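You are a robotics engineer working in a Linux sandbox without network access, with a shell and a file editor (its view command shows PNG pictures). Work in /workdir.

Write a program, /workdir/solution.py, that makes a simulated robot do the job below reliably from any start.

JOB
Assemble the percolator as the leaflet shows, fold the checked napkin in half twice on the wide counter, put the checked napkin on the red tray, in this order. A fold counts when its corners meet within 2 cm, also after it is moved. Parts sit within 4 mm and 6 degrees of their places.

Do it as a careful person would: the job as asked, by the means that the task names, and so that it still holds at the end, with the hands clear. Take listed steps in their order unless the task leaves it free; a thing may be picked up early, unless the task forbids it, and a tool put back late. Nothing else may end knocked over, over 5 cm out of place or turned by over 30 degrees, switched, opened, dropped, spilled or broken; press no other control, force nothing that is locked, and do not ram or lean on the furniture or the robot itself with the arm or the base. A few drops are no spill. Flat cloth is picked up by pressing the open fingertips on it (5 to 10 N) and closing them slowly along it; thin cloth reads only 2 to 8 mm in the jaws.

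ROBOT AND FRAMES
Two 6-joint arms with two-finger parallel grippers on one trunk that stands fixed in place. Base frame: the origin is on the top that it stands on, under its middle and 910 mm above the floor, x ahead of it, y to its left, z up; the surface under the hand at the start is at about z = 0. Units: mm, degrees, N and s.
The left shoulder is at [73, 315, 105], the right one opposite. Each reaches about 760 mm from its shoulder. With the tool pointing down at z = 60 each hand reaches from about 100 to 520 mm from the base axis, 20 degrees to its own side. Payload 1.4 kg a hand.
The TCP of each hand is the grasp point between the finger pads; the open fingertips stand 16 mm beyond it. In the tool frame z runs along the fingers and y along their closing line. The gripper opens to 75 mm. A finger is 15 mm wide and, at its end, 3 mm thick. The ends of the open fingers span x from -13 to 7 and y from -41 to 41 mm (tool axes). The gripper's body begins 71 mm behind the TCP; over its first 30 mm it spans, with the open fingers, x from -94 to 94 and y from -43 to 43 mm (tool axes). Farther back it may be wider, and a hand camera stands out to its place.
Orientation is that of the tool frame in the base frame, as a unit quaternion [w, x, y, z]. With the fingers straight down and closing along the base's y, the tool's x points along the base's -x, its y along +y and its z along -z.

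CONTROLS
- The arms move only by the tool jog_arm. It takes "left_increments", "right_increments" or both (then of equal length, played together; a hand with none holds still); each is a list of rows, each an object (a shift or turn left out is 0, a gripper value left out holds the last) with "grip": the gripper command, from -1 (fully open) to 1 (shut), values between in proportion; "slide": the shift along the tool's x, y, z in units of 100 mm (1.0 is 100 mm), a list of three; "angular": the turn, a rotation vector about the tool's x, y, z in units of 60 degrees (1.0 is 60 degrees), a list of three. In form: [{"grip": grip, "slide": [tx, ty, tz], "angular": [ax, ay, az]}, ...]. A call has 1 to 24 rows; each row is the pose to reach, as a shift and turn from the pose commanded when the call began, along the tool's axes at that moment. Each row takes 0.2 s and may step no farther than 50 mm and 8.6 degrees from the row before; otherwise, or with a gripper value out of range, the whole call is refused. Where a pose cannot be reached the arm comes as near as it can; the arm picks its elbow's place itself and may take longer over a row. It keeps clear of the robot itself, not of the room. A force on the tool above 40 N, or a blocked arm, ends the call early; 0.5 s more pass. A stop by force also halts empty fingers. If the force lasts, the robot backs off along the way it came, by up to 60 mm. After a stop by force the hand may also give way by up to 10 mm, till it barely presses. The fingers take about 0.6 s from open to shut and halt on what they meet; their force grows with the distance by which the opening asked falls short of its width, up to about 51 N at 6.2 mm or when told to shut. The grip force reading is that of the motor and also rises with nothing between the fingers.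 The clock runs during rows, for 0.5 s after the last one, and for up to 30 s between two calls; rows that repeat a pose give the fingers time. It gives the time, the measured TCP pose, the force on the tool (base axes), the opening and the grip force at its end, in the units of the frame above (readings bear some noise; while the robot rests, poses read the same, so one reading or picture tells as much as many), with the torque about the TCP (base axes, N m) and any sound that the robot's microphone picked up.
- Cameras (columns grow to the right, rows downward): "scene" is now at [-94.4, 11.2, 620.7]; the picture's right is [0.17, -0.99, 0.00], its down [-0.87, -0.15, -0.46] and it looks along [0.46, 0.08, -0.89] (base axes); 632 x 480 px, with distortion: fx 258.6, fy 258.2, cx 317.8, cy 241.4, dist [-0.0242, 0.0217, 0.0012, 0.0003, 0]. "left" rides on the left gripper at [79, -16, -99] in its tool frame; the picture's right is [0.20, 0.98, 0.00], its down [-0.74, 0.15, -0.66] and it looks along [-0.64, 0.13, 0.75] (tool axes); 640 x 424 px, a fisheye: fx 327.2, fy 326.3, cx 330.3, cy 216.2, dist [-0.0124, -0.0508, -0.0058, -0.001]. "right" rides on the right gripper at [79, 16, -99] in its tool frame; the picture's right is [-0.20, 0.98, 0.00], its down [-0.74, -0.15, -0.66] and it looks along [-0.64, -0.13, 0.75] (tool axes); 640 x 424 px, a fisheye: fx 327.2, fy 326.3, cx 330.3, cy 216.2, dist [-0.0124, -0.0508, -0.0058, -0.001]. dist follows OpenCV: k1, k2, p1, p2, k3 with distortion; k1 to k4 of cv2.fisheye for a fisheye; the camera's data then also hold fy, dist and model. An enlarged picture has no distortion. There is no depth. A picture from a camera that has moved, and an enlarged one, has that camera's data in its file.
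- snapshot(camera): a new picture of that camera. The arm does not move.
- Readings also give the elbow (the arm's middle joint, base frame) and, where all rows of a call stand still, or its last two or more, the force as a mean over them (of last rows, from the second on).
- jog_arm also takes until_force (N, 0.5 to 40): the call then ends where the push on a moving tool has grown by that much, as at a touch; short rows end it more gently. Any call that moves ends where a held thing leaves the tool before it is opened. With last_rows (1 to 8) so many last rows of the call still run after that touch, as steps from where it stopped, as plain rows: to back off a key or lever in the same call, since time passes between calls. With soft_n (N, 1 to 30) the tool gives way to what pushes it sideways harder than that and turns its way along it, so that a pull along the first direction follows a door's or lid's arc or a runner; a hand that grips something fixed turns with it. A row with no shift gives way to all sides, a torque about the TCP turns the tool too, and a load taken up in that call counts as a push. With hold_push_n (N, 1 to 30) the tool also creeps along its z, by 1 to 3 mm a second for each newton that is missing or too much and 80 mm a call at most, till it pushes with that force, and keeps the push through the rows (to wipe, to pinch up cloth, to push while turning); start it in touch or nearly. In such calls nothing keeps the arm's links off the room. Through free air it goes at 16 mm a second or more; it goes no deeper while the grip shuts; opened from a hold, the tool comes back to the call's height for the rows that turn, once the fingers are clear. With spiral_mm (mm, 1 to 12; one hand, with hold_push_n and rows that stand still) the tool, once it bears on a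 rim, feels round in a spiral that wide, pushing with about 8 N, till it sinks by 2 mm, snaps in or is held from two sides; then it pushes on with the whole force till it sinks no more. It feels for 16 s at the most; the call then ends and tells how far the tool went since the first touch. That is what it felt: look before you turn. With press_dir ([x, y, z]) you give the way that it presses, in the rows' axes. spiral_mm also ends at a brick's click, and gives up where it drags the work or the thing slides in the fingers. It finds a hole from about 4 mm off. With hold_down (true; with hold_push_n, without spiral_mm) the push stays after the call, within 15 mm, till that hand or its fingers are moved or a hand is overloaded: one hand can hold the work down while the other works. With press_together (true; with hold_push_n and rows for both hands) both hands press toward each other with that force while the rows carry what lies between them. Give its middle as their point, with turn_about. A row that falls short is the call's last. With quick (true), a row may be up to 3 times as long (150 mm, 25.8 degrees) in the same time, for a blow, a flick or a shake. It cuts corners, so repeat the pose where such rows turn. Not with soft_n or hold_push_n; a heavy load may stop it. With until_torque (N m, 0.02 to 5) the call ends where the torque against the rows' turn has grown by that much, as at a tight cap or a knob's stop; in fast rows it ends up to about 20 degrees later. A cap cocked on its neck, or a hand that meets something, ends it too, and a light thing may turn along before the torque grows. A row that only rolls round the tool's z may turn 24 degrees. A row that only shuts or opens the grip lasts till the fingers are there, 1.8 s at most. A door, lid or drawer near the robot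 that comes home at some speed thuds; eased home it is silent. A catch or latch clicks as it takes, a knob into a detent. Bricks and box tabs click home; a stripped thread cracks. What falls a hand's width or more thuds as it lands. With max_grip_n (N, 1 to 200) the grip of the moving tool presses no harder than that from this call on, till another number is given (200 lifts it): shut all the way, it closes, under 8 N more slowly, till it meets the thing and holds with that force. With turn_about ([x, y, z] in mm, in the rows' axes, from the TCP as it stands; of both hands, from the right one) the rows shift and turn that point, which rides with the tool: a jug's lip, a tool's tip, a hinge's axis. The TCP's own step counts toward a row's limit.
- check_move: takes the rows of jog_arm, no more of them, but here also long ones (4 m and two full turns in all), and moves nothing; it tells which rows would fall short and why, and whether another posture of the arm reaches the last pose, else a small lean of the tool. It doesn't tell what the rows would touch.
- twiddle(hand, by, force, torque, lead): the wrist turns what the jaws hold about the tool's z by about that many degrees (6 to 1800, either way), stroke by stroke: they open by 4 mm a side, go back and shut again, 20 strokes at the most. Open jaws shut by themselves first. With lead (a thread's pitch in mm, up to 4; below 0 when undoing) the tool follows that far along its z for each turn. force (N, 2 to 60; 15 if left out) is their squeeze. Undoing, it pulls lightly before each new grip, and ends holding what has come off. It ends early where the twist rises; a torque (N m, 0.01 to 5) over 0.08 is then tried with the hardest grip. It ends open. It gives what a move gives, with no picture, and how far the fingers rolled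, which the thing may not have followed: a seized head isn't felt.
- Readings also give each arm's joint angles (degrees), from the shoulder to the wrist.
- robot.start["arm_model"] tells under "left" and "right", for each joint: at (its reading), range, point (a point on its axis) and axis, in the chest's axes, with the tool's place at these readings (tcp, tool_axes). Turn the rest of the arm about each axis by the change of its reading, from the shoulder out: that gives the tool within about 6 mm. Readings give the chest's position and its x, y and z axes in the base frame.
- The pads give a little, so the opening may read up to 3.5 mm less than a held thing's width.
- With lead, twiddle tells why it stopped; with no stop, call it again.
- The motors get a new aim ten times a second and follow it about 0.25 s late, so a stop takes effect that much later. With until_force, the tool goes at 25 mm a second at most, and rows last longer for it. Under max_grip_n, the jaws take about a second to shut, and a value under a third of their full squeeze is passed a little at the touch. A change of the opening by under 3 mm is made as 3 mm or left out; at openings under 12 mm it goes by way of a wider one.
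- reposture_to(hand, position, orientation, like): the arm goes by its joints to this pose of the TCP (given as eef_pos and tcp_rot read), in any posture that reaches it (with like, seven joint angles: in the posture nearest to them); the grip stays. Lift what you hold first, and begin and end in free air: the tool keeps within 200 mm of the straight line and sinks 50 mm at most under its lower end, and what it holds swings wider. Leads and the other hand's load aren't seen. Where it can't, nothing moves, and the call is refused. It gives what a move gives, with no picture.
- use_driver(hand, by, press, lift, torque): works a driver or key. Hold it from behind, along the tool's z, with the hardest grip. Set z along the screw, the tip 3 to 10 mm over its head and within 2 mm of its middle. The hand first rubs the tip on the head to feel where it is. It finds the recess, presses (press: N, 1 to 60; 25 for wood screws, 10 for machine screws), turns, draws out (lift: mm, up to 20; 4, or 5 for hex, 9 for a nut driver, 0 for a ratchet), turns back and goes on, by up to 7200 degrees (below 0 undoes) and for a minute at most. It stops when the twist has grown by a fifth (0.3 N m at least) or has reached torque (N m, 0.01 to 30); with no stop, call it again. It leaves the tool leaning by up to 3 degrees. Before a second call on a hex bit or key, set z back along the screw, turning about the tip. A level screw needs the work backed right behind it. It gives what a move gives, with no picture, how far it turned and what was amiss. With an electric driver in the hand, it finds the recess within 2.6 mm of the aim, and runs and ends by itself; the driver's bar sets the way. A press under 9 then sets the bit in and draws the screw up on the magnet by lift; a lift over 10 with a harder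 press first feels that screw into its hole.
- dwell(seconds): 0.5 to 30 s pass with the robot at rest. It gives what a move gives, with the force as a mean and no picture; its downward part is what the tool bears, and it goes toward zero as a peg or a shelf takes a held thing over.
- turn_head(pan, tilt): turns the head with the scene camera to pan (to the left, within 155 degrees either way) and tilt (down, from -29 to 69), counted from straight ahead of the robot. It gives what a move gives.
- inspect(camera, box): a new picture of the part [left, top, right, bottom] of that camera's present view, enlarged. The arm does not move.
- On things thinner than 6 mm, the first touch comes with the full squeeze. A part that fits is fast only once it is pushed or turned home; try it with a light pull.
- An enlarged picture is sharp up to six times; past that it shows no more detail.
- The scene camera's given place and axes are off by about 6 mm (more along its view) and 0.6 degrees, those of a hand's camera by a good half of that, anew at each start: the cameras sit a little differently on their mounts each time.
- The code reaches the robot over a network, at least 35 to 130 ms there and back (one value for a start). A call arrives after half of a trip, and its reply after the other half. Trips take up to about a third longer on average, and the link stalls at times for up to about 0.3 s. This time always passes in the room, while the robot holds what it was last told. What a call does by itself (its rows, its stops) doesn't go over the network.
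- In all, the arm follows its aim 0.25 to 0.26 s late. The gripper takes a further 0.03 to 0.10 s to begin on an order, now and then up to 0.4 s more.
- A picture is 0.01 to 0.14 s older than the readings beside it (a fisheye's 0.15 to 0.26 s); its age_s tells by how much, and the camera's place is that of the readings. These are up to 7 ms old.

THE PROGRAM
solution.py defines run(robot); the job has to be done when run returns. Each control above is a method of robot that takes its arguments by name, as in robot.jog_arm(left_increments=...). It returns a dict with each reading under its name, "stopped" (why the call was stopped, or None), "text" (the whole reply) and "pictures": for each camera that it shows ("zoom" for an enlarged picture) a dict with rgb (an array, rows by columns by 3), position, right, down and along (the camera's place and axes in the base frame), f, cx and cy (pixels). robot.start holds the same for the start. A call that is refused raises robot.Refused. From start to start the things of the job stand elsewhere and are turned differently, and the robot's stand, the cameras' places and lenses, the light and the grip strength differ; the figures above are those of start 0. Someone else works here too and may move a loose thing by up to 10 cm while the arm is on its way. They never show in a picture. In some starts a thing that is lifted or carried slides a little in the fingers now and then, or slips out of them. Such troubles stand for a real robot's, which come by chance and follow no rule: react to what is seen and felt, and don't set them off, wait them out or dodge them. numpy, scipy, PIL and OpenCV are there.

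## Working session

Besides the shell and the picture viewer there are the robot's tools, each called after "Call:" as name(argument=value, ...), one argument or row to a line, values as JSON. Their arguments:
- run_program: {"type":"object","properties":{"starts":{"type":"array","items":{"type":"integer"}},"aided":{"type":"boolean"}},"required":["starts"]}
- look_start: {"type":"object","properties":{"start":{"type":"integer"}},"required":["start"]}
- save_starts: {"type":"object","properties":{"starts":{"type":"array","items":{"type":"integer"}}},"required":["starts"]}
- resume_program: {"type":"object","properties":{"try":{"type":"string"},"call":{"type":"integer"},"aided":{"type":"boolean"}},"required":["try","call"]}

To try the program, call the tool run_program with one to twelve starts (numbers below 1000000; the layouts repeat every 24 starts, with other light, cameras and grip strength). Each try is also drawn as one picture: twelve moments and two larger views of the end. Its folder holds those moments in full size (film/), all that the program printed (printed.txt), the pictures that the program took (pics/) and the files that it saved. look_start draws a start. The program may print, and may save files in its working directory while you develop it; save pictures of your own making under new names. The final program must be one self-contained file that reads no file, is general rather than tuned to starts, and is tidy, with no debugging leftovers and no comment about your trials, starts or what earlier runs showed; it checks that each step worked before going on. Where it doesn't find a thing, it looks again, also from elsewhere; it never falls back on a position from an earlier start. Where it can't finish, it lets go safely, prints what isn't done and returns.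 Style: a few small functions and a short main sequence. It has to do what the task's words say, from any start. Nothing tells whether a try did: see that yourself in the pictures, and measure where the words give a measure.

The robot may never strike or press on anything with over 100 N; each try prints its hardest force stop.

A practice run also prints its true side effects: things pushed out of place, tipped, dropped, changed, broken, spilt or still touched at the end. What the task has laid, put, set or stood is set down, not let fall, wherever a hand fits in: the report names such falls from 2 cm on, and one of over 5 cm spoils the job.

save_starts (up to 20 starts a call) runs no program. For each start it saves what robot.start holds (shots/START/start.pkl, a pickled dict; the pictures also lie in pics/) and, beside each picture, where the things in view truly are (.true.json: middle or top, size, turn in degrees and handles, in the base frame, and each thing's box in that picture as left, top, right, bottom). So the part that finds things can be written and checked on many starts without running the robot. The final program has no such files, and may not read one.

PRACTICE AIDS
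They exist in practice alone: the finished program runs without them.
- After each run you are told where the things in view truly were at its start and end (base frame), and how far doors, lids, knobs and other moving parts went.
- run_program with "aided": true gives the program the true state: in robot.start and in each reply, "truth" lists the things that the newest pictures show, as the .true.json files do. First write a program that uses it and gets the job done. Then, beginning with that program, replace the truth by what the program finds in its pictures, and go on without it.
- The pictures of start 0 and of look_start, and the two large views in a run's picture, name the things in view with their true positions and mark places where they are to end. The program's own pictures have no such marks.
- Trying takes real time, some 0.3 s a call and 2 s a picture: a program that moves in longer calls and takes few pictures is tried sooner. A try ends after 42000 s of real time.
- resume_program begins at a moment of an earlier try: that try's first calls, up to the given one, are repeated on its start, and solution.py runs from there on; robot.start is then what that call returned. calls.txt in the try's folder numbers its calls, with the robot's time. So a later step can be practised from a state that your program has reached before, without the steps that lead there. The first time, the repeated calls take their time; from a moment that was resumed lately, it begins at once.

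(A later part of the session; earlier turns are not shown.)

```bash
cd /workdir; cat dev/src/e_cloth_vision.py dev/src/g_delivery.py dev/src/z_main.py; cat dev/m_lib.py dev/m_k26.py dev/m_k25.py dev/build.py
```

```text
# ---------------------------------------------------------------- seeing the napkin

Layers = namedtuple('Layers', 'grid cloth counter checks')


def disk(radius):
    return cv2.getStructuringElement(cv2.MORPH_ELLIPSE, (2 * round(radius) + 1,) * 2)


def layers(view, grid):
    """On a level grid: where the checked cloth shows, where the green counter does, and the checks' contrast."""
    res = grid[1, 0, 0] - grid[0, 0, 0]
    image = view.top_down(grid)
    seen = np.isfinite(image).all(-1)
    r, g, b = np.moveaxis(np.nan_to_num(image) + 4, -1, 0)
    counter, yellow = (r < 0.7 * g) & (b < 1.1 * g) & seen, (g - b) / (g + b)
    dots = (yellow > 0.2) & (r > 0.9 * g) & (r < 1.7 * g) & (g > 50) & seen
    level = blur(g * dots, 20 / res) / (blur(dots, 20 / res) + 1e-6)
    cloth = (cv2.dilate(dots.astype(np.uint8), disk(12 / res)) > 0) & ~counter & (g > 0.7 * level) & seen
    share = blur(cloth, 12 / res) + 1e-6
    checks = (yellow - blur(yellow * cloth, 12 / res) / share) * cloth
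    return Layers(grid, cloth, counter, checks / np.sqrt(blur(checks ** 2, 12 / res) / share + 1e-3))


COUNTER = plane((90, -480), (640, 90), 1, 2)


def overview(rig, grid):
    """The layers as the scene camera shows them, with the hands out of its way."""
    rig.park()
    view = rig.scene(grid[[0, -1], 0, 0], grid[0, [0, -1], 1])
    cv2.imwrite(f's{rig.robot.n:03d}_look.jpg', cv2.resize(view.rgb[..., ::-1].astype(np.uint8), (632, 480)))  # dbg
    return layers(view, grid)


def calibrate(arm, reference, sigma=0.5):
    """Match the hand camera's picture of the napkin to the scene camera's, and learn the arm's errors from it."""
    view, move = arm.look(), np.zeros(6)
    start, H = view.pose, arm.sensitivity(view.eye)
    prior = np.linalg.inv(H @ (arm.cov + DRIFT) @ H.T + np.diag([1, 1, 1, .005, .005, .005]) ** 2)
    for scale in np.repeat((7, 4, 2, 1), 5):
        seen, rays = layers(view, reference.grid), reference.grid - view.eye
        known, both = (seen.cloth | seen.counter) & (reference.cloth | reference.counter), seen.cloth & reference.cloth
        terms = [(3 * seen.cloth, 3 * reference.cloth, known), (seen.checks, reference.checks, both)]
        A, b = prior.copy(), -prior @ move
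        for mine, theirs, mask in terms[:2 if scale <= 2 else 1]:
            mine, theirs = (blur(image * mask, scale) / (blur(mask, scale) + 1e-3) for image in (mine, theirs))
            (gx, gy), error, d = np.array(np.gradient((mine + theirs) / 2, 2))[:, mask], (mine - theirs)[mask], rays[mask]
            slope = np.c_[gx, gy, -(gx * d[:, 0] + gy * d[:, 1]) / d[:, 2]]
            J = np.c_[slope, np.cross(d, slope)]
            weighted = J.T * 0.5 / scale ** 2 / ((norm(d) / 200) ** 2 + 0.5) / (1 + (error / 0.7) ** 2)
            A, b = A + weighted @ J, b + weighted @ error
        move = move + np.linalg.solve(A, b)
        view.pose = nudge(start, move)
    match = np.corrcoef(seen.checks[both], reference.checks[both])[0, 1] if both.sum() > 200 else 0
    fits = match > 0.65 or match > 0.25 and np.mean((seen.cloth == reference.cloth)[known]) > 0.9
    if not fits or match < .6: say('cal', arm.side[0], (move * [1, 1, 1, 57, 57, 57]).round(), match, np.mean((seen.cloth == reference.cloth)[known]))  # dbg
    if fits:
        arm.learn(start[:3, 3], move, np.array([1, 1, 1, .01, .01, .01]) * sigma)
    return fits


def warm_up(rig):
    """Learn the left arm's errors from two looks at the napkin."""
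    arm = rig.left
    for hand in rig.arms:
        rig.rise(hand, 200)
    reference = overview(rig, COUNTER)
    poses = [tips_at(p, arm.bearing(p) + roll, 10) for p, roll in (([300, -60, 0], 15), ([330, -20, 0], -15))]
    rig.go({arm: arm.swing(arm.raised(poses[0], 260))}, width=75)
    for T in poses:
        rig.go({arm: arm.raised(T, 170)})
        if not arm.mount.any():
            arm.find_mount()
        calibrate(arm, reference)
    rig.rise(arm, 250)


def silhouette(seen):
    """The points on the rim of the largest piece of cloth."""
    mask = cv2.morphologyEx(seen.cloth.astype(np.uint8), cv2.MORPH_OPEN, disk(1))
    rims = cv2.findContours(mask, cv2.RETR_EXTERNAL, cv2.CHAIN_APPROX_NONE)[0]
    rim = max(rims, key=cv2.contourArea, default=[])
    if len(rim) < 150:
        raise Trouble('the napkin is not in sight')
    return seen.grid[rim[:, 0, 1], rim[:, 0, 0]] * FLAT


def outermost(rim, way):
    """The corner of the rim that points that way."""
    reach = rim @ way
    return rim[reach > reach.max() - 2].mean(0) + 2 * way


def corners_of(rim):
    """The near left, near right, far right and far left corner of a roughly oblong rim."""
    box = np.c_[cv2.boxPoints(cv2.minAreaRect(rim[:, :2].astype(np.float32))), np.zeros(4)]
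    yaw = (heading(box[1] - box[0]) + 45) % 90 - 45
    return np.array([outermost(rim, towards(yaw + angle)) for angle in (135, 225, 315, 45)])


def corner_seen(arm, near, way, within):
    """Where the hand's camera shows the corner that is expected near that place, and at its height."""
    corner = outermost(silhouette(layers(arm.look(), plane(near - 70, near + 70, near[2] + 1, 0.5))), way) + UP * near[2]
    if norm(corner - near) > within:
        raise Trouble('the napkin is not where it was seen')
    return corner


MAST = np.array([40.0, 0.0, 0.0])


def obstacles(rig):
    """Posts (place, radius, top) that stand for the pot, its knob, handle and spout, the mast and the microwave."""
    pot, view = find_pot(rig, LID)
    ways = circle([0, 0, 0], 1, 72)
    ring = view.top_down(np.array([pot + r * ways + UP * z for r, z in ((55, 100), (65, 100), (75, 95), (75, 80))])) + 4
    black = (ring.max(-1) < 0.6 * np.nanmedian(ring.max(-1))) & (ring[..., 0] > 0.5 * ring[..., 1])
    handle = ways[np.argmax(black.mean(0) + 0.2 * ways @ unit(pot - view.eye))]
    grid = plane((200, -700), (600, -350), 0, 2)
    red, green, _ = np.moveaxis(np.nan_to_num(rig.scene((200, 600), (-700, -350)).top_down(grid)), -1, 0)
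    level = np.log(blur(np.maximum(green - red, 0), 1) + 8)
    front = grid[0, 3 + np.clip(level[:, 6:] - level[:, :-6], 0, 1).mean(0).argmax(), 1]
    return [(pot, 44, 118), (pot, 10, 150), (pot + 65 * handle, 15, 110), (pot - 50 * handle, 10, 118),
            (MAST, 30, 600), (np.array([330, front + 45 - 5000, 0]), 5000, 300)]


# ---------------------------------------------------------------- the way to the tray

HALF = 90  # half the side of the twice folded napkin
POSES = np.stack(np.meshgrid(np.arange(100, 500, 10), np.arange(-300, 300, 10), np.arange(-30, 140, 6), indexing='ij'), -1)
STEPS = lattice(*[(-1, 0, 1)] * 3).astype(int)


def tightness(room):
    return 1 + (np.maximum(25 - room, 0) / 8) ** 2


def pull_cost(poses, tray, posts, base):
    """How bad it is to pull the napkin straight ahead from these poses on to the tray."""
    angle, places = np.radians(poses[..., 2]), poses * FLAT
    ways = np.stack([np.cos(angle), np.sin(angle), 0 * angle], -1)
    ahead, aside = np.sum((tray[:3, 3] - places) * ways, -1), np.cross(ways, tray[:3, 3] - places)[..., 2]
    rooms = [oblong_room(poses + ways * ahead[..., None] * f, (HALF, HALF), posts) for f in np.linspace(0, 1, 10)]
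    cramped = np.maximum(195 - norm(places + ways * HALF / 2 - base), 0) + np.maximum(15 - off_tray(tray, places + ways * (HALF + 20)), 0)
    return 2 * np.abs(ahead) / 10 * np.mean(tightness(np.array(rooms)), 0) + (aside / 8) ** 2 + cramped + 1e3 * ((ahead < 0) | (poses[..., 2] > 100))


def plan_lane(pose, tray, posts, base):
    """The poses (x, y, heading) through which the napkin slides to where it is best pulled on to the tray."""
    square = lattice(*[np.linspace(-TRAY_HALF, TRAY_HALF, 9)] * 2, [0])
    rim = [(p, -10, 0) for p in apply(tray, square[np.abs(square).max(1) == TRAY_HALF])]
    costs, stop = tightness(oblong_room(POSES, (HALF, HALF), posts + rim)), pull_cost(POSES, tray, posts, base)
    to_go, lengths = stop, 0.5 * norm(STEPS)
    for _ in range(90):
        to_go = np.minimum(stop, costs + grey_erosion(to_go, structure=-lengths.reshape(3, 3, 3), mode='nearest'))
    index, path = np.unravel_index(norm(POSES - pose).argmin(), stop.shape), [pose]
    while to_go[index] < stop[index] - 4 * (len(path) == 1):
        options = np.clip(index + STEPS, 0, np.array(stop.shape) - 1)
        index = tuple(options[np.argmin(to_go[tuple(options.T)] + lengths)])
        path.append(POSES[index])
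    return uniform_filter1d(np.array(path + path[-1:] * 2, float), 5, axis=0, mode='nearest') if path[1:] else []


class Delivery:
    """Takes the folded napkin to the tray. It stays lying all the way, as its layers would slip if it hung."""

    def __init__(self, napkin):
        self.rig, self.napkin = napkin.rig, napkin
        self.heading, self.tray = 0, None  # the way that the second crease faces

    def look(self, near):
        """Find the napkin, and which of its sides is the second crease."""
        self.napkin.look(near)
        self.heading += (heading(self.napkin.forward) - self.heading + 45) % 90 - 45

    def stage(self):
        """Slide the napkin round the pot, crease first, till it lies before the tray."""
        rig, napkin = self.rig, self.napkin
        posts = napkin.barriers
        for _ in range(10):
            pose = at_height(napkin.middle, self.heading)
            path = plan_lane(pose, self.tray, posts, rig.left.base)
            if len(path) < 5:
                return
            arm = rig.right if pose[1] < -120 else rig.left
            reach = np.maximum(norm((path - pose) * FLAT) / 170, (path[:, 1] + 170) / 100 * (arm is rig.right))
            path = path[np.maximum.accumulate(reach) < 1]
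            say('lane', pose.round(), path[-1].round(), oblong_room(path, (HALF, HALF), posts).min())  # dbg
            napkin.slide(arm, napkin.middle, [motion(napkin.middle, (step - pose) * FLAT, step[2] - pose[2]) for step in path])
            self.heading += 0.85 * (path[-1, 2] - pose[2])
            self.look(path[-1] * FLAT)
        raise Trouble('the napkin does not get to the tray')

    def pull(self):
        """Pin the napkin behind its crease, roll the crease up against that finger, and draw it over the tray's rim."""
        rig, napkin, arm, way = self.rig, self.napkin, self.rig.left, towards(self.heading)
        pin = napkin.edge(napkin.middle, way) - way * 42
        move = (self.tray[:3, 3] - napkin.middle) * FLAT
        napkin.approach(arm, pin + way * OPENING / 2, self.heading + np.array([-90, 90]),
                        [rigid(p=way * d + UP * 35) for d in (-30, 50, 130)], OPENING)
        close(arm, 'g')  # dbg
        rows = [jog_row(inv(arm.pose) @ shift(arm.pose, way * (max(width, 8) - OPENING) / 2), width)
                for width in (*range(OPENING, 12, -4), 0, 0, 0)]
        try:
            rig.jog({arm: rows}, hold_push_n=PRESS, press_dir=downward(arm))
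        except Trouble:
            rig.jaws(arm, 0, 0)
        say('rolled', arm.width); close(arm, 'g')  # dbg
        if arm.width > 1:
            held = arm.pose
            rig.go({arm: shift(held, UP * 40)}, step=10)
            moves = [way * (move @ way) * f for f in (0.1, 0.3, 0.5, 0.7)] + [move]
            rig.go({arm: [arm.raised(shift(held, d), 35) for d in moves]}, step=8)
            rig.go({arm: arm.raised(shift(held, move), TRAY_FLOOR + 10)}, step=8)
            shot(rig, 'x'); close(arm, 'g')  # dbg
        rig.jaws(arm, 20, 40, 60)
        rig.rise(arm, 200)
        self.look(self.tray[:3, 3] * FLAT)

    def tidy(self):
        """Slide the napkin clear of the tray's rim."""
        napkin = self.napkin
        for _ in range(3):
            say('tidy', off_tray(self.tray, napkin.rim).max())  # dbg
            if off_tray(self.tray, napkin.rim).max() < -12:
                return
            move = (self.tray[:3, 3] - napkin.middle) * FLAT
            angle = (heading(self.tray[:3, 0]) - self.heading + 45) % 90 - 45
            napkin.slide(self.rig.left, at_height(napkin.middle, TRAY_FLOOR),
                         [motion(napkin.middle, move * f, angle * f) for f in np.linspace(0.2, 1, 5)])
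            self.look(self.tray[:3, 3] * FLAT)

    def run(self):
        self.look(self.napkin.middle)
        self.tray = find_tray(self.rig.scene((110, 620), (90, 640), (0, 20)))
        self.stage()
        self.pull()
        self.tidy()


# ---------------------------------------------------------------- the job

def run(robot):
    robot = Log(robot)  # dbg
    rig = Rig(robot)
    napkin = Napkin(rig)
    folding = Folding(napkin)
    try:
        warm_up(rig)
        Assembly(rig).run()
        keep(rig)  # dbg
        napkin.look()
        napkin.posts = obstacles(rig)
        rig.on_cloth = True
        folding.fold((16, 16), 0, 50, 26)
        napkin.look()
        folding.turn()
        keep(rig)  # dbg
        folding.fold((42, 26), 10, 50, 26)
        napkin.look()
        keep(rig)  # dbg
        Delivery(napkin).run()
    except Trouble as trouble:
        QUIET[0] = 0; say('FAILED', trouble)
def nap(rig):
    t = [t for t in rig.robot.truth if t['name'] == 'checked napkin']
    return (np.array(t[0]['own_corners']), {k: v for k, v in t[0].items() if k not in ('name', 'own_corners', 'box')}) if t else (None, None)
def start_no(): return int(os.getcwd().split('start')[-1].split('_')[0])
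def variant(): return start_no() // 24
def shot(rig, tag, full=False):
    v = rig.scene((110, 600), (-460, 60)); C, t = nap(rig)
    if tag != 'x': cv2.imwrite(f's{rig.robot.n:03d}_{tag}.jpg', cv2.resize(v.rgb[..., ::-1].astype(np.uint8), (632, 480)))
    if C is not None and tag == 'look': say(tag, str(C.astype(int).tolist()).replace(' ', ''), norm(C - np.roll(C, -1, 0)).round(), norm(C[:2] - C[2:]).round(), 'z', t['top_z'], '#', rig.robot.n)
    return v
def hand(arm, tag):
    cv2.imwrite(f's{arm.rig.robot.n:03d}_{tag}.jpg', arm.look().rgb[..., ::-1].astype(np.uint8))
def keep(rig, *more):
    pickle.dump(([(a.offsets, a.bias, a.mount, a.cov) for a in rig.arms], dict(rig.robot.start)), open(f'/workdir/dev/cal_{start_no()}.pkl', 'wb'))
    if more: pickle.dump(more[1:], open(f'/workdir/dev/{more[0]}_{start_no()}.pkl', 'wb'))
def resume(robot):
    cal, start = pickle.load(open(f'/workdir/dev/cal_{start_no()}.pkl', 'rb')); log = Log(robot); now = log.start; log.start = start; rig = Rig(log)
    for a, c in zip(rig.arms, cal): a.offsets, a.bias, a.mount, a.cov = c; a.update(now)
    return rig
def close(arm, tag):
    v = arm.look(apply(arm.pose, lattice((-30, 50), (-60, 60), (-10, 20)))); cv2.imwrite(f's{arm.rig.robot.n:03d}_{tag}.jpg', cv2.resize(v.rgb[..., ::-1].astype(np.uint8), (632, 480)))
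def run_no(): return int(os.path.basename(os.getcwd().split('_start')[0]))
def report(N):
    C, t = nap(N.rig)
    if C is None: say('look', N.middle[:2].round(), N.sides.round(), '#', N.rig.robot.n); return
    D = norm(C[:, None] - C); f = N.forward; rel = (C - C.mean(0)) @ np.c_[f, np.cross(UP, f)]
    say('look', N.middle[:2].round(), round(heading(f)), N.sides.round(), 'gaps', *[round(d) for d in D[np.triu_indices(4, 1)] if d < 200], str(rel.round().astype(int).tolist()).replace(' ', '') if D.max() < 200 else str(np.round((C[np.argsort(C[:, 2])[::-1]][[0]] * 0 + C[[2, 3] if D[1, 2] < 200 else [1, 3]] - C[[1, 0] if D[1, 2] < 200 else [0, 2]]) @ np.c_[f, np.cross(UP, f)]).astype(int).tolist()).replace(' ', '') * int(np.sort(D[0])[1] < 200), 'z', round(t['top_z']), '#', N.rig.robot.n)
    return C
def setup(robot):
    global LID
    rig = Rig(Log(robot)); warm_up(rig); napkin = Napkin(rig); napkin.look()
    LID, keepit = POT, LID; napkin.posts = obstacles(rig); LID = keepit
    return rig, napkin
def quiet(f, *a):
    QUIET[0] = 1
    try: return f(*a)
    finally: QUIET[0] = 0
def tent(N):
    rig = N.rig; [hand(a, 't') for a in rig.arms]; C = nap(rig)[0]
    if C is None or N.C is None: return
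    second = N.sides[1] < 250; pairs = [(rig.right, 3, 2), (rig.right, 0, 1)] if second else [(rig.right, 1, 2), (rig.left, 0, 3)]
    say('tent', *[f'{norm(C[j] - a.tip):.0f}-{norm(C[i] - a.tip):.0f}' for a, i, j in pairs], 'z', *[round(a.tip[2]) for a in rig.arms], '#', rig.robot.n)
def laid(N):
    rig = N.rig; close(rig.right, 'q'); C = nap(rig)[0]
    if C is not None and N.sides[1] < 250: say('laid', C.mean(0)[:2].round(), str((C - C.mean(0))[:, :2].round().astype(int).tolist()).replace(' ', ''), *[a.tip.round() for a in rig.arms])
def hung(N):
    rig = N.rig
    if N.sides[1] > 250: return
    hand(rig.right, 'h'); C = nap(rig)[0]
    if C is not None: say('hung', str((C - rig.right.tip).round().astype(int).tolist()).replace(' ', ''), round(rig.left.tip[2]))
def posts(rig):
    global LID
    if start_no() in (3, 29, 42): return obstacles(rig)
    LID, keepit = POT, LID; p = obstacles(rig); LID = keepit; return p

def rel(N, tag, *pts):
    rig = N.rig; C = nap(rig)[0]
    if C is None or N.C is None: return
    f = N.forward; M = np.c_[-f, np.cross(UP, f), UP]
    say(tag, str(((C[[0, 3, 1, 2]] - N.C[0]) @ M).round().astype(int).tolist()).replace(' ', ''), *[((p - N.corners[2]) @ M).round().astype(int) for p in pts], '#', rig.robot.n)
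FIRST = {}
def lengths(N, lying, f):
    rig = N.rig; m = np.mean(list(lying.values()), 0) + f * 85; v = rig.scene(m[0] + np.array([-130, 130]), m[1] + np.array([-150, 150]))
    cv2.imwrite(f's{rig.robot.n:03d}_l.jpg', cv2.resize(v.rgb[..., ::-1].astype(np.uint8), (632, 480)))
    N.rim = silhouette(layers(v, plane(m - 150, m + 150, 1, 1))); left = np.cross(UP, f)
    say('len', *[round((N.edge(m + left * a.sign * 50, f) - p) @ f) for a, p in lying.items()], round((N.edge(m, f) - N.edge(m, -f)) @ f))
LOG = []

def ints(v): return str(np.round(v).astype(int).tolist()).replace(' ', '')
def mapped(N): return nap(N.rig)[0] + FIRST['map']
def in_tool(N):
    FIRST['tool'] = apply(inv(N.rig.right.pose), mapped(N)[[0, 3]]); return FIRST['tool']
def track(N, lying):
    rig = N.rig
    for arm in rig.arms:
        v = arm.look(); im = np.ascontiguousarray(v.rgb[..., ::-1].astype(np.uint8))
        for p in lying.values(): cv2.circle(im, tuple(int(u) for u in v.pixels(p)), 4, (0, 0, 255), -1)
        cv2.imwrite(f's{rig.robot.n:03d}_{arm.side[0].upper()}.jpg', im)
    if rig.robot.truth:
        C = mapped(N); d = lying[rig.left] - lying[rig.right]
        say('trk', ints(rig.right.tip), 'D', ints(apply(inv(rig.right.pose), C[0])), 'N', ints(C[2][:2]), 'err', ints((lying[rig.right] - C[2])[:2]), 'L', ints(lying[rig.left][:2]), round(norm(d)), round(heading(d) - 90))
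def run(robot):
    if robot.start['t'] > 1: rig = resume(robot); napkin = Napkin(rig); quiet(napkin.look); napkin.posts = posts(rig)
    else: rig, napkin = setup(robot)
    rig.on_cloth = True; F = Folding(napkin)
    def pic(tag): m = napkin.middle; cv2.imwrite(f's999_{tag}.jpg', cv2.resize(rig.scene(m[0] + np.array([-130, 130]), m[1] + np.array([-150, 150])).rgb[..., ::-1].astype(np.uint8), (632, 480)))
    try:
        if napkin.sides.min() > 250: F.first_fold(); napkin.look()
        if napkin.sides.max() > 250: F.second_fold(); napkin.look(); pic('z')
        keep(rig)
    except Trouble as t: say('FAILED', t)
def run(robot):
    if robot.start['t'] > 1: rig = resume(robot); napkin = Napkin(rig); quiet(napkin.look); napkin.posts = posts(rig)
    else: rig, napkin = setup(robot)
    rig.on_cloth = True; F = Folding(napkin)
    def pic(tag): m = napkin.middle; cv2.imwrite(f's999_{tag}.jpg', cv2.resize(rig.scene(m[0] + np.array([-130, 130]), m[1] + np.array([-150, 150])).rgb[..., ::-1].astype(np.uint8), (632, 480)))
    try:
        if napkin.sides.min() > 250: F.first_fold(); napkin.look()
        if napkin.sides.max() > 250: F.second_fold(); napkin.look(); pic('z')
        keep(rig); Delivery(napkin).run(); pic('y')
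    except Trouble as t: say('FAILED', t)
import sys,glob,re
final='--final' in sys.argv; extra=[a for a in sys.argv[1:] if a.endswith('.py')]
files=sorted(glob.glob('/workdir/dev/src/[a-y]_*.py'))+([] if final else ['/workdir/dev/m_lib.py'])+(extra or ['/workdir/dev/src/z_main.py'])
s=''.join(open(f).read() for f in files)
if final: s=''.join(l for l in s.splitlines(True) if not l.rstrip().endswith('# dbg'))
open('/workdir/solution.py','w').write(s); compile(s,'solution.py','exec'); print(len(s.splitlines()),'lines')

import dis,builtins,types
g={}; exec(compile(s,'solution.py','exec'),g)
def walk(c):
    for i in dis.get_instructions(c):
        if i.opname=='LOAD_GLOBAL' and i.argval not in g and not hasattr(builtins,i.argval): print('UNDEFINED',i.argval,c.co_name); globals()['bad']=1
    for k in c.co_consts:
        if isinstance(k,types.CodeType): walk(k)
bad=0; walk(compile(s,'solution.py','exec')); sys.exit(bad)
```

```bash
cd /workdir; cat dev/src/c_parts.py dev/src/d_assembly.py; grep -n "class Log" -A25 dev/*.py dev/src/* | head -50
```

```text
# ---------------------------------------------------------------- finding the parts

# rings: circular edges as (radius, height, weight, only the near half shows); body: height of the wide part;
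# grip: height at which it is held; entry, seat: height of its foot where it first meets the pot or stem, and at the end
Part = namedtuple('Part', 'name rings radius height body grip opening entry seat', defaults=[0] * 7)
POT = Part('pot', ((42, 114.4, .7, 0), (42, 113.2, .7, 1), (39.85, 115, 1, 0), (38.8, 115, .6, 0)), 42, 115)
STEM_TIP = Part('tip', ((2.9, 108, 1, 0),))
STEM = Part('pump stem', ((36.5, 2.5, 1, 0), (37, 1.9, .7, 0)), 37, 104, 3, 82, 60, 115, 4)
SPRING = Part('spring', ((7.2, 15.7, 1, 0), (6.3, 15.7, 1, 0), (7.2, .3, 1, 1)), 7.5, 16, 16, 3, 45, 108, 61)
STRAINER = Part('strainer', ((28.5, 35.3, .8, 0), (25.5, 35.8, 1, 0), (28.3, .7, .6, 1), (7.7, 33.8, .3, 0),
                             (4.5, 33.8, .3, 0)), 29, 36, 36, 25, 26, 108, 64)
DISC = Part('spreader disc', ((29.3, 2, 1, 0), (30, 1.4, .7, 0), (8.4, 12, .2, 0), (5.2, 12, .2, 0)),
            30, 12, 3, 5, 45, 108, 100)
LID = Part('lid', ((43, 7.8, 1, 0), (43, 6, .7, 1), (7, 39, .3, 0)), 43, 39, 8, 22, 55, 115, 109)
PARTS = (STEM, SPRING, STRAINER, DISC, LID)
TRAY_HALF, TRAY_FLOOR = 130, 4
FOUND = 0.4  # the least score of a part that is really there


def envelope(part, p, margin, top=None):
    """Points round a part that stands at p."""
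    heights = [part.height] if part is POT else [0, min(part.height, 40) if top is None else top]
    return np.vstack([circle(p + UP * z, part.radius + margin) for z in heights])


def edge_maps(view, p, step):
    """Per pixel: the edge's doubled direction with saturated and with graded strength, and whether it is seen."""
    s = max(0.8, 0.45 * step * view.f[0] / norm(p - view.eye))
    gy, gx = np.gradient(cv2.GaussianBlur(np.sqrt(view.rgb), (0, 0), s) * np.float32(s), axis=(0, 1))
    a, b, m = np.sum(gx * gx - gy * gy, -1), np.sum(2 * gx * gy, -1), np.sum(gx * gx + gy * gy, -1) + 0.08
    seen = cv2.dilate(view.hidden, np.ones((3, 3)), iterations=int(2 * s)) == 0
    return [(np.dstack([a / n, b / n, 1 + 0 * m]) * seen[..., None]).astype(np.float32) for n in (m, m ** 0.75)]


def ring_scores(view, maps, part, T, moves, n):
    """How well the part's rings lie on edges, for each move (shift, turn about its first ring) from the pose T."""
    out = circle([0, 0, 0], 1, n) @ T[:3, :3].T
    near = out @ unit((view.eye - T[:3, 3]) * FLAT) > 0.35
    rings = np.vstack([np.c_[r * out + (z - part.rings[0][1]) * T[:3, 2], np.cross(T[:3, 2], out), [w] * n][near | (not half)]
                       for r, z, w, half in part.rings])
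    scores, weights = [], rings[:, 6]
    for batch in np.array_split(moves[:, None], len(moves) // 2000 + 1):
        points = apply(T, UP * part.rings[0][1]) + rings[:, :3] + batch[..., :3] + np.cross(batch[..., 3:], rings[:, :3])
        uv = view.pixels(points)
        dx, dy = np.moveaxis(view.pixels(points + rings[:, 3:6] / 2) - uv, -1, 0)
        a, b, seen = np.moveaxis(np.nan_to_num(sample(maps, uv)), -1, 0)
        along = (a * (dy * dy - dx * dx) - 2 * b * dx * dy) / (dx * dx + dy * dy + 1e-12)
        scores.append(along @ weights / (seen @ weights + 0.12 * weights.sum()))
    return np.concatenate(scores)


def spring_scores(view, p, span, step):
    """Places round p, and how much each looks like a small, finely striped cylinder."""
    res = step / 3
    grid = plane(p - span - 25, p + span + 25, p[2] + 8, res)
    image = cv2.GaussianBlur(np.sqrt(view.top_down(grid)), (0, 0), 0.7)
    busy = np.sum(np.nan_to_num(np.gradient(image, axis=(0, 1))) ** 2, axis=(0, -1))
    ray, n = p + UP * 8 - view.eye, int(26 / res)
    slant, xy = ray[:2] / ray[2] * 7, np.dstack(np.mgrid[-n:n + 1, -n:n + 1]) * res
    distance = norm(xy - np.clip(xy @ slant / (slant @ slant), -1, 1)[..., None] * slant)
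    inside, around = distance < 7.7, (distance >= 7.7) & (distance < 13)
    scores = 1.6 * cv2.filter2D(np.sqrt(busy / (busy + 0.5)), -1, inside / inside.sum() - around / around.sum())
    within = np.abs(grid - p)[..., :2].max(-1) <= span
    return grid[within] - UP * 8, scores[within]


def search(view, part, T, span, step, depth=0):
    """Places round the pose T, with the part's score at each."""
    if part is SPRING and step > 1:
        return spring_scores(view, T[:3, 3], span, step)
    steps = np.arange(-(span // step), span // step + 1) * step
    moves = lattice(steps, steps, np.arange(-(depth // 2), depth // 2 + 1) * 2, [0], [0], [0])
    maps = edge_maps(view, apply(T, UP * part.rings[0][1]), step)[0]
    return T[:3, 3] + moves[:, :3], ring_scores(view, maps, part, T, moves, 32)


def refine(view, part, T, depth=0, tilt=0):
    """The pose near T at which the part fits best, and its score; depth and tilt say how far these may be off."""
    pivot = apply(T, UP * part.rings[0][1])
    ray = np.r_[(pivot - view.eye) / abs(pivot - view.eye)[2], 0, 0, 0]
    free = np.array([*np.eye(6)[:2], 1.5 * ray, *0.02 * np.eye(6)[3:5]])[:5 if tilt else 3 if depth else 2]
    steps, spread = lattice(*[(0, -1, 1)] * len(free)) @ free, np.array([1e3, 1e3, depth or 1, tilt or 1, tilt or 1, 1])
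    move = np.zeros(6)
    for step in (1, 0.5, 0.25):
        saturated, graded = edge_maps(view, pivot, step)
        for size in [step] * 5 + [step / 2] * 2:
            moves = move + steps * size
            scores = ring_scores(view, graded, part, T, moves, 72)
            move = moves[np.argmax(scores * (1 - 0.02 * np.sum((moves / spread) ** 2, 1)))]
    R = rotvec(move[3:])
    return (rigid(R @ T[:3, :3], pivot + move[:3] + R @ (T[:3, 3] - pivot)),
            ring_scores(view, saturated, part, T, move[None], 72)[0])


def best_fit(view, part, T, span, step, depth=0, tilt=0):
    """The part's best pose within `span` to the sides and `depth` in height of the pose T, and its score."""
    places, scores = search(view, part, T, span, step, depth)
    T, score = rigid(T[:3, :3], places[scores.argmax()]), scores.max()
    return (T, score) if part is SPRING and step > 1 else refine(view, part, T, min(depth, 4), tilt)


def locate(view, part, p, span, step, depth=0):
    """The place of a part that stands near p, or None if it isn't there."""
    T, score = best_fit(view, part, rigid(p=p), span, step, depth)
    dump(view, part, T, score)  # dbg
    return T[:3, 3] if score > FOUND else None


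COUNT = [0]  # dbg
def dump(view, part, T, score):  # dbg
    COUNT[0] += 1; im = view.rgb[..., ::-1].astype(np.uint8).copy(); im[view.hidden > 0] = im[view.hidden > 0] // 2 + np.uint8([60, 0, 60])  # dbg
    for r, z, *_ in part.rings or [(7.5, 0), (7.5, 16)]:  # dbg
        for u in view.pixels(apply(T, circle(UP * z, r, 40))): cv2.circle(im, tuple(np.clip(u, -999, 9999).round().astype(int).tolist()), 1, (0, 255, 255), -1)  # dbg
    cv2.putText(im, f'{COUNT[0]} {score:.2f}', (5, 25), 0, 0.8, (255, 255, 255), 2); cv2.imwrite(f'f{COUNT[0]:03d}_{part.name[:4]}.jpg', im); SCORE[0] = score  # dbg
SCORE = [0]  # dbg
def find_pot(rig, top=POT):
    """The pot's place, and the scene camera's picture of it: a round rim or lid over a blue body."""
    view = rig.scene((170, 600), (-100, 330), (0, 115))
    places, scores = search(view, top, rigid(p=(385, 115, top.seat)), 200, 2.5)
    body = places[:, None] * FLAT + UP[None] * [[20], [50], [80]]
    red, green, blue = np.moveaxis(sample(blur(view.rgb, 3), view.pixels(body)), -1, 0)
    scores += 0.3 * np.mean((blue > 1.1 * red) & (blue > green), 1)
    pot = locate(view, top, places[scores.argmax()], 5, 1.5)
    if pot is None:
        raise Trouble('the pot is not in sight')
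    return pot * FLAT, view


def find_tray(view):
    """The pose of the red tray's middle."""
    grid = plane((50, 0), (700, 680), 8, 4)
    red, green, _ = np.moveaxis(view.top_down(grid) + 4, -1, 0)
    redness, best = np.nan_to_num(np.clip(3 * (red - green) / (red + green), -1, 1)), []
    for yaw in range(0, 90, 3):
        reach = np.abs(plane((-212, -212), (213, 213), 0, 4) @ about_z(yaw)).max(-1) - TRAY_HALF
        inside, outside = (reach < 0) & (reach > -30), (reach > 0) & (reach < 20)
        scores = cv2.filter2D(redness, -1, inside / inside.sum() - outside / outside.sum(), borderType=cv2.BORDER_CONSTANT)
        best.append((scores.max(), yaw, scores.argmax()))
    score, yaw, index = max(best)
    if score < 0.7:
        raise Trouble('the red tray is not in sight')
    return rigid(about_z(yaw), at_height(grid.reshape(-1, 3)[index], TRAY_FLOOR))


def off_tray(tray, points):
    """How far the points lie outside the tray; below 0 inside it."""
    return np.abs(apply(inv(tray), points)[..., :2]).max(-1) - TRAY_HALF


def survey(view, tray, parts, ruled_out):
    """Where the parts stand: the clearest one is settled first, and hides its place from the others."""
    maps, found, taken = {part: search(view, part, tray, 230, 2.5) for part in parts}, {}, []
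    for part, (places, scores) in maps.items():
        scores -= 0.15 * (off_tray(tray, places) > -12) + 0.4 * (part is SPRING)
        for place in ruled_out:
            scores[norm(places - place) < 10] = -1
    while maps:
        part = max(maps, key=lambda k: maps[k][1].max())
        places, scores = maps.pop(part)
        place = found[part] = places[scores.argmax()]
        if off_tray(tray, place) > 0:
            place[2] = 0
        top = place + (place - view.eye) * FLAT * part.body / view.eye[2]
        for other, (places, scores) in maps.items():
            scores[np.minimum(norm(places - place), norm(places - top)) < part.radius + min(other.radius / 2, 12)] = -1
    return found


# ---------------------------------------------------------------- the percolator

CARRY = 127  # height of a carried part's foot
TRIALS = [(0, 0), (-2, 0), (2, 0), (-4, 0), (4, 0), (0, 2), (0, -2), (-6, 0), (6, 0)]  # offsets for feeling the way in


class Assembly:
    """Puts the parts into the pot with the left hand, steered by its camera."""

    def __init__(self, rig):
        self.rig, self.arm, self.todo = rig, rig.left, list(PARTS)
        self.pot, self.stem_offset, self.hold, self.missed = None, np.zeros(3), None, []

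    def sight(self, view, part, p, span, sized=True):
        """The place of a standing part; if it is sized, the size at which it shows corrects the hand's height."""
        if part is SPRING and span < 5:
            place = locate(view, part, p, 12, 0.4)
        else:
            place = locate(view, part, p, span, 1.5, sized * (10 if span > 20 else 3))
        say(' sight', part.name, None if place is None else place - p, SCORE[0])  # dbg
        if place is None:
            return None
        before = self.arm.pose
        if sized and part is not SPRING:
            self.arm.learn_height(place, p[2], 1)
        change = self.arm.pose @ inv(before)
        view.pose = change @ view.pose
        return at_height(apply(change, place), p[2])

    def grasp_poses(self, part, p, yaw, lean):
        """Hovering, just above the part, gripping it, and lifted."""
        back = towards(yaw) * (25 if part is STEM else 10)
        points = p + UP * (part.height + 30) - back, p + UP * (part.height + 5), p + UP * max(part.grip, 5)
        return [tips_at(point, yaw, lean) for point in (*points, at_height(p, CARRY + part.grip))]

    def choose_grasp(self, part, p):
        """The yaw and lean that leave the hand most room, and with which it also reaches over the pot."""
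        arm, over, options = self.arm, at_height(self.pot, CARRY + part.grip + 8), []
        least = next((a for a in range(18, 45) if arm.solve(tips_at(over, arm.bearing(over), a))[1] > 4), 45)
        for lean in (least, least + 6, least + 12):
            for roll in range(-120, 121, 15):
                poses = self.grasp_poses(part, p, arm.bearing(p) + roll, lean)
                room = min(arm.clearance(T, [(self.pot, 48, 118)])[0] for T in poses)
                options.append((min(room, 12) - 0.03 * abs(roll) - (lean - least), arm.bearing(p) + roll, lean))
            if max(options)[0] > 0:
                break
        say(part.name, 'grasp', np.array(max(options)), arm.bearing(p))  # dbg
        if max(options)[0] < -25:
            raise Trouble(f'there is no room to grip the {part.name}')
        return max(options)[1:]

    def pick(self, part):
        rig, arm = self.rig, self.arm
        rig.park()
        if self.pot is None:
            self.pot = find_pot(rig)[0]
        view = rig.scene((110, 620), (90, 640), (0, 20))
        ruled_out = [p for p in self.missed if sum(norm(p - q) < 8 for q in self.missed) > 1]
        p = survey(view, find_tray(view), self.todo, ruled_out)[part]
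        say(part.name, p, truth(rig, part.name))  # dbg
        self.missed.append(p)
        yaw, lean = self.choose_grasp(part, p)
        rig.go({arm: arm.swing(shift(self.grasp_poses(part, p, yaw, lean)[0], UP * 40))}, width=part.opening)
        for stage, span in enumerate((30, 6, 4)):
            rig.go({arm: self.grasp_poses(part, p, yaw, lean)[stage]}, step=25)
            if stage == 2 and part is SPRING:
                rig.touch(arm, p[2])
            p = self.sight(arm.look(envelope(part, p, span + 4)), part, p, span)
            if p is None:
                raise Trouble(f'the {part.name} is not where it was seen')
        _, _, grasp, lifted = self.grasp_poses(part, p, yaw, lean)
        if norm((arm.tip - p)[:2]) > 1.5:
            rig.settle({arm: grasp}, 1.2)
        hold = inv(arm.pose) @ rigid(about_z(yaw), p)
        hold[1, 3] = 0
        rig.jaws(arm, 0, 0)
        say(' tip err', arm.tip - p - UP * part.grip, 'width', arm.width)  # dbg
        if not 3 < arm.width < 28:
            raise Trouble(f'the {part.name} was not gripped')
        self.hold, self.missed = hold, []
        rig.go({arm: line(arm.pose, lifted, 40)}, step=25)

    @property
    def foot(self):
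        return (self.arm.pose @ self.hold)[:3, 3]

    def held_at(self, p):
        """The hand's pose that stands the held part upright at p."""
        return rigid(about_z(self.arm.bearing(self.pot)), p) @ inv(self.hold)

    def watch(self, part, span, trust):
        """Take a picture of the held part over the pot and update the places of both."""
        arm = self.arm
        view = arm.look(np.vstack([envelope(POT, self.pot, span + 3), envelope(part, self.foot, 6)]))
        if part is not SPRING:
            before, tilt = arm.pose @ self.hold, 0.03 if part in (STEM, STRAINER) else 0
            (near, score), (slid, slid_score) = refine(view, part, before, 4, tilt), best_fit(view, part, before, 12, 1.5, 10, tilt)
            say('  held', gap(before, near) * [1, 1, 1, 57, 57, 57], score, slid_score); dump(view, part, near, score)  # dbg
            if slid_score > max(score + 0.15, FOUND):
                say('  SLID', gap(before, slid) * [1, 1, 1, 57, 57, 57]); dump(view, part, slid, slid_score)  # dbg
                self.hold = inv(arm.pose) @ slid
            elif score > FOUND:
                self.hold = inv(arm.pose) @ nudge(before, gap(before, near) * trust)
        view.hide(apply(arm.pose @ self.hold, envelope(part, np.zeros(3), 1.5, part.body)))
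        pot = self.sight(view, POT, self.pot, span, part is not LID or span > 20)
        if pot is None:
            self.pot = None
            raise Trouble('the pot is not where it was seen')
        self.pot = pot

    def align(self, part, offset):
        """Bring the held part just over its way in."""
        low = part.entry + (14 if part is LID else 4)
        for look, z in enumerate((low + 7, low, low, low)):
            self.rig.go({self.arm: self.held_at(at_height(self.pot + offset, z))}, step=25)
            self.watch(part, 5, 1 / (look + 2))
            say('  err', self.foot - self.pot - offset, 'true', truth(self.rig, part.name, 'percolator'))  # dbg
            if z == low and norm((self.foot - self.pot - offset)[:2]) < 0.8:
                break

    def feel_rim(self):
        """Rest the held lid across the pot's rim, to learn its height."""
        rig, arm = self.rig, self.arm
        aside = at_height(self.pot + 15 * towards(arm.bearing(self.pot)), LID.entry + 14)
        rig.go({arm: self.held_at(aside)}, step=25)
        rig.push(arm, 3, 10)
        say('  rim', self.foot - self.pot)  # dbg
        arm.learn_height(self.foot, LID.entry, 0.3)
        rig.go({arm: self.held_at(aside + UP * 6)}, step=10)
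        self.watch(LID, 12, 0.5)

    def threaded(self):
        """Whether the stem's tip stands out of the held spring."""
        self.rig.go({self.arm: self.held_at(at_height(self.foot, 84))}, step=10)
        view = self.arm.look(envelope(STEM_TIP, at_height(self.foot, 92), 22, 20))
        tip = locate(view, STEM_TIP, self.foot * FLAT, 15, 0.5)
        say('  threaded', None if tip is None else tip - self.foot, SCORE[0])  # dbg
        return tip is not None and norm((tip - self.foot)[:2]) < 7

    def insert(self, part):
        rig, arm = self.rig, self.arm
        if self.pot is None:
            rig.park()
            self.pot = find_pot(rig)[0]
        rig.go({arm: arm.swing(self.held_at(at_height(self.pot, CARRY + 8)))}, step=25)
        self.watch(part, 30, 1)
        if part is LID:
            self.feel_rim()
        for trial in TRIALS:
            offset = self.stem_offset * (part is not LID) + about_z(arm.bearing(self.pot)) @ np.r_[trial, 0]
            self.align(part, offset)
            rig.clicked = False
            rig.push(arm, 3, 8 if part is LID else 5)
            say('  entry', trial, self.foot - self.pot)  # dbg
            if self.seat(part, offset):
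                return
            rig.go({arm: line(arm.pose, self.held_at(at_height(self.foot, part.entry + 10)), 10)}, step=10)
        raise Trouble(f'the {part.name} does not go in')

    def seat(self, part, offset):
        """Take the held part from its way in down to its seat; False if it is stuck or beside its way."""
        rig, arm = self.rig, self.arm
        if part is LID:
            for force in (12, 20, 28, 30):
                if not rig.clicked and self.foot[2] < part.entry - 2.5:
                    with suppress(Trouble):
                        rig.push(arm, force, 4)
                    say('  lid', force, self.foot - self.pot, rig.clicked)  # dbg
            with suppress(Trouble):
                rig.push(arm, 3, 3)
            return rig.clicked
        if self.foot[2] > part.entry - 4.5 or (part is SPRING and not self.threaded()):
            return False
        if part is not DISC:
            goal = self.held_at(at_height(self.pot + offset, part.seat + 1))
            rig.go({arm: line(arm.pose, goal, 10)}, step=10)
        if part is not SPRING:
            rig.push(arm, 3, 6)
        say('  seat', self.foot - self.pot)  # dbg
        return self.foot[2] < part.seat + (12 if part is SPRING else 5)

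    def release(self, part):
        rig, arm = self.rig, self.arm
        rig.jaws(arm, *[min(arm.width + 11, 75)] * 2)
        self.hold = None
        rig.go({arm: line(arm.pose, shift(arm.pose, UP * ((170 if part is LID else 140) - arm.tip[2])), 20)}, step=25)
        rig.jaws(arm, 70)

    def is_seated(self, part):
        """Look whether the part sits in its place, and where the stem's tip stands."""
        view = self.arm.look(envelope(POT, self.pot, 14))
        say('  after', truth(self.rig, part.name, 'percolator'))  # dbg
        pot = self.sight(view, POT, self.pot, 8)
        self.pot = self.pot if pot is None else pot
        if part in (STEM, SPRING, STRAINER):
            tip = locate(view, STEM_TIP, self.pot, 4, 0.5)
            say('  tip', None if tip is None else tip - self.pot, SCORE[0], truth(self.rig, 'pump stem', 'percolator'))  # dbg
            if tip is not None:
                self.stem_offset = tip - self.pot
            if part is not STRAINER:
                return tip is not None
        seen = locate(view, part, at_height(self.pot, part.seat), 4, 1, 3)
        say('  seen', None if seen is None else seen - self.pot, SCORE[0])  # dbg
        return seen is not None

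    def fit(self, part):
        """Pick the part up, unless it is held already, and put it in its place."""
        rig, arm = self.rig, self.arm
        if arm.width < 3 or self.hold is None:
            self.hold = None
            rig.jaws(arm, part.opening)
            rig.rise(arm, 150)
            self.pick(part)
        else:
            rig.rise(arm, CARRY + part.grip + 8)
        self.insert(part)

    def run(self):
        QUIET[0] = 1  # dbg
        for part in PARTS:
            attempt(self.fit, part, tries=6)
            attempt(self.release, part, tries=3)
            if not (part is LID or self.is_seated(part) or self.is_seated(part)):  # the lid has clicked
                raise Trouble(f'the {part.name} is not in its place')
            self.todo.remove(part)
        self.rig.rise(self.arm, 200)
        QUIET[0] = 0; self.rig.park(); self.rig.scene((200, 500), (0, 250)); say('ASM', *[truth(self.rig, p.name, 'percolator') for p in PARTS], self.rig.robot.t)  # dbg


def truth(rig, name, base=None):  # dbg
    def one(n):  # dbg
        t = [t for t in rig.robot.truth if (t['name'] == n if n == 'percolator' else t['name'].endswith(n)) and 'centre' in t]  # dbg
        if not t: return np.full(4, np.nan)  # dbg
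        t = t[0]; c = at_height(t['centre'], t['foot_top_z'][0])  # dbg
        return np.r_[c + 9.5 * towards(t['yaw']) * (n == 'percolator'), t['tilt']]  # dbg
    return (one(name) - (one(base) if base else 0)) if rig.robot.truth else ''  # dbg
TRUTH = [[]]  # dbg
class Log:  # dbg
    def __init__(s, robot): s.r, s.start, s.Refused, s.truth, s.n, s.t = robot, robot.start, robot.Refused, robot.start.get('truth', []), 0, 0  # dbg
    def __getattr__(s, n):  # dbg
        def g(**kw):  # dbg
            r = getattr(s.r, n)(**kw); s.n += 1; s.t = r.get('t', s.t)  # dbg
            if r.get('pictures'): s.truth = TRUTH[0] = r.get('truth', [])  # dbg
            return r  # dbg
        return g  # dbg
dev/base.py:3:class Log:
dev/base.py-4-    def __init__(s, robot):
dev/base.py-5-        s.r=robot; s.start=robot.start; s.Refused=robot.Refused; s.log=[('start',{}, {k:v for k,v in robot.start.items() if k!='pictures'})]
dev/base.py-6-    def __getattr__(s,n):
dev/base.py-7-        f=getattr(s.r,n)
dev/base.py-8-        def g(**kw):
dev/base.py-9-            r=f(**kw)
dev/base.py-10-            s.log.append((n,kw,{k:r[k] for k in r.keys() if k!='pictures'}))
dev/base.py-11-            return r
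dev/base.py-12-        return g
dev/base.py-13-    def save(s): pickle.dump(s.log,open('log.pkl','wb'))
dev/base.py-14-def pose(r,h):
dev/base.py-15-    q=r[h+'_tcp_rot']; return np.array(r[h+'_eef_pos'],float), Rot.from_quat([q[1],q[2],q[3],q[0]])
dev/base.py-16-DOWN=Rot.from_quat([0,1,0,0])
--
dev/m_k4.py:3:class Logged(Folding):
dev/m_k4.py-4-    def fold(self, inset, ahead, stretch):
dev/m_k4.py-5-        rig, napkin = self.rig, self.napkin
dev/m_k4.py-6-        grips, forward, hang = self.grips(inset, ahead), napkin.forward, napkin.sides[0] / 2 - OPENING / 2 + 10
dev/m_k4.py-7-        stances, room = plan_hands(grips, forward, dict.fromkeys(grips, (0, LEVEL, 0)), ON_CLOTH, napkin.posts)
dev/m_k4.py-8-        low = self.descend(grips, stances); C = napkin.C; arms = rig.arms[::-1]
dev/m_k4.py-9-        self.pinch(low)
dev/m_k4.py-10-        [close(a, 'p') for a in grips]; shot(rig, 'x'); say('feed', ((nap(rig)[0] - C) @ forward).round(), 'tips', *[round((a.tip - grips[a]) @ forward) for a in arms])
dev/m_k4.py-11-        apart = {arm: np.cross(UP, forward) * arm.sign * stretch / 2 for arm in grips}
dev/m_k4.py-12-        grips = {arm: p + apart[arm] for arm, p in grips.items()}
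dev/m_k4.py-13-        attempt(lambda: rig.go({arm: shift(T, UP * 35 + apart[arm]) for arm, T in low.items()}, step=15), tries=3)
dev/m_k4.py-14-        rig.go(self.route(grips, forward, stances, [(0, 70, 0), (0, 110, 10), (0, hang + 20, 30)]), step=15)
dev/m_k4.py-15-        half = norm(np.subtract(*grips.values())) / 2
dev/m_k4.py-16-        ends = {arm: self.landing() + [0, arm.sign * half, 0] for arm in grips}
dev/m_k4.py-17-        way = [(hang + 45, hang + 20, 30), (hang + 5, hang - 12, 30), (hang - 35, hang - 40, 30), (10, 20, 45), (0, 13, 45)]
dev/m_k4.py-18-        paths = self.route(ends, towards(0), dict.fromkeys(grips, (0,)), way)
dev/m_k4.py-19-        rig.go({arm: path[0] for arm, path in paths.items()}, step=15)
dev/m_k4.py-20-        say('hang', mis(rig, 'x'), *[a.width for a in arms]); [hand(a, 'h') for a in grips]
dev/m_k4.py-21-        rig.go({arm: path[1:] for arm, path in paths.items()}, step=15)
dev/m_k4.py-22-        say('laid', mis(rig, 'x')); [close(a, 'q') for a in grips]
dev/m_k4.py-23-        rig.jog({arm: [jog_row(np.eye(4), arm.width + 16)] * 2 for arm in grips})
dev/m_k4.py-24-        back = {arm: arm.pose @ rigid(p=(0, 0, -40)) for arm in grips}
dev/m_k4.py-25-        rig.go({arm: [T, shift(T, [40, 0, 120])] for arm, T in back.items()}, step=20)
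dev/m_k4.py-26-def run(robot):
dev/m_k4.py-27-    global OPENING
dev/m_k4.py-28-    rig, napkin = quiet(setup, robot); OPENING = 42
--
dev/m_k5.py:3:class Logged(Folding):
dev/m_k5.py-4-    def fold(self, inset, ahead, stretch):
dev/m_k5.py-5-        rig, napkin = self.rig, self.napkin
dev/m_k5.py-6-        grips, forward, hang = self.grips(inset, ahead), napkin.forward, napkin.sides[0] / 2 - OPENING / 2 + 10
dev/m_k5.py-7-        stances, room = plan_hands(grips, forward, dict.fromkeys(grips, (0, LEVEL, 0)), ON_CLOTH, napkin.posts)
dev/m_k5.py-8-        low = self.descend(grips, stances); C = napkin.C; arms = rig.arms[::-1]
dev/m_k5.py-9-        self.pinch(low)
dev/m_k5.py-10-        [close(a, 'p') for a in grips]; shot(rig, 'x'); say('feed', ((nap(rig)[0] - C) @ forward).round(), 'tips', *[round((a.tip - grips[a]) @ forward) for a in arms])
```

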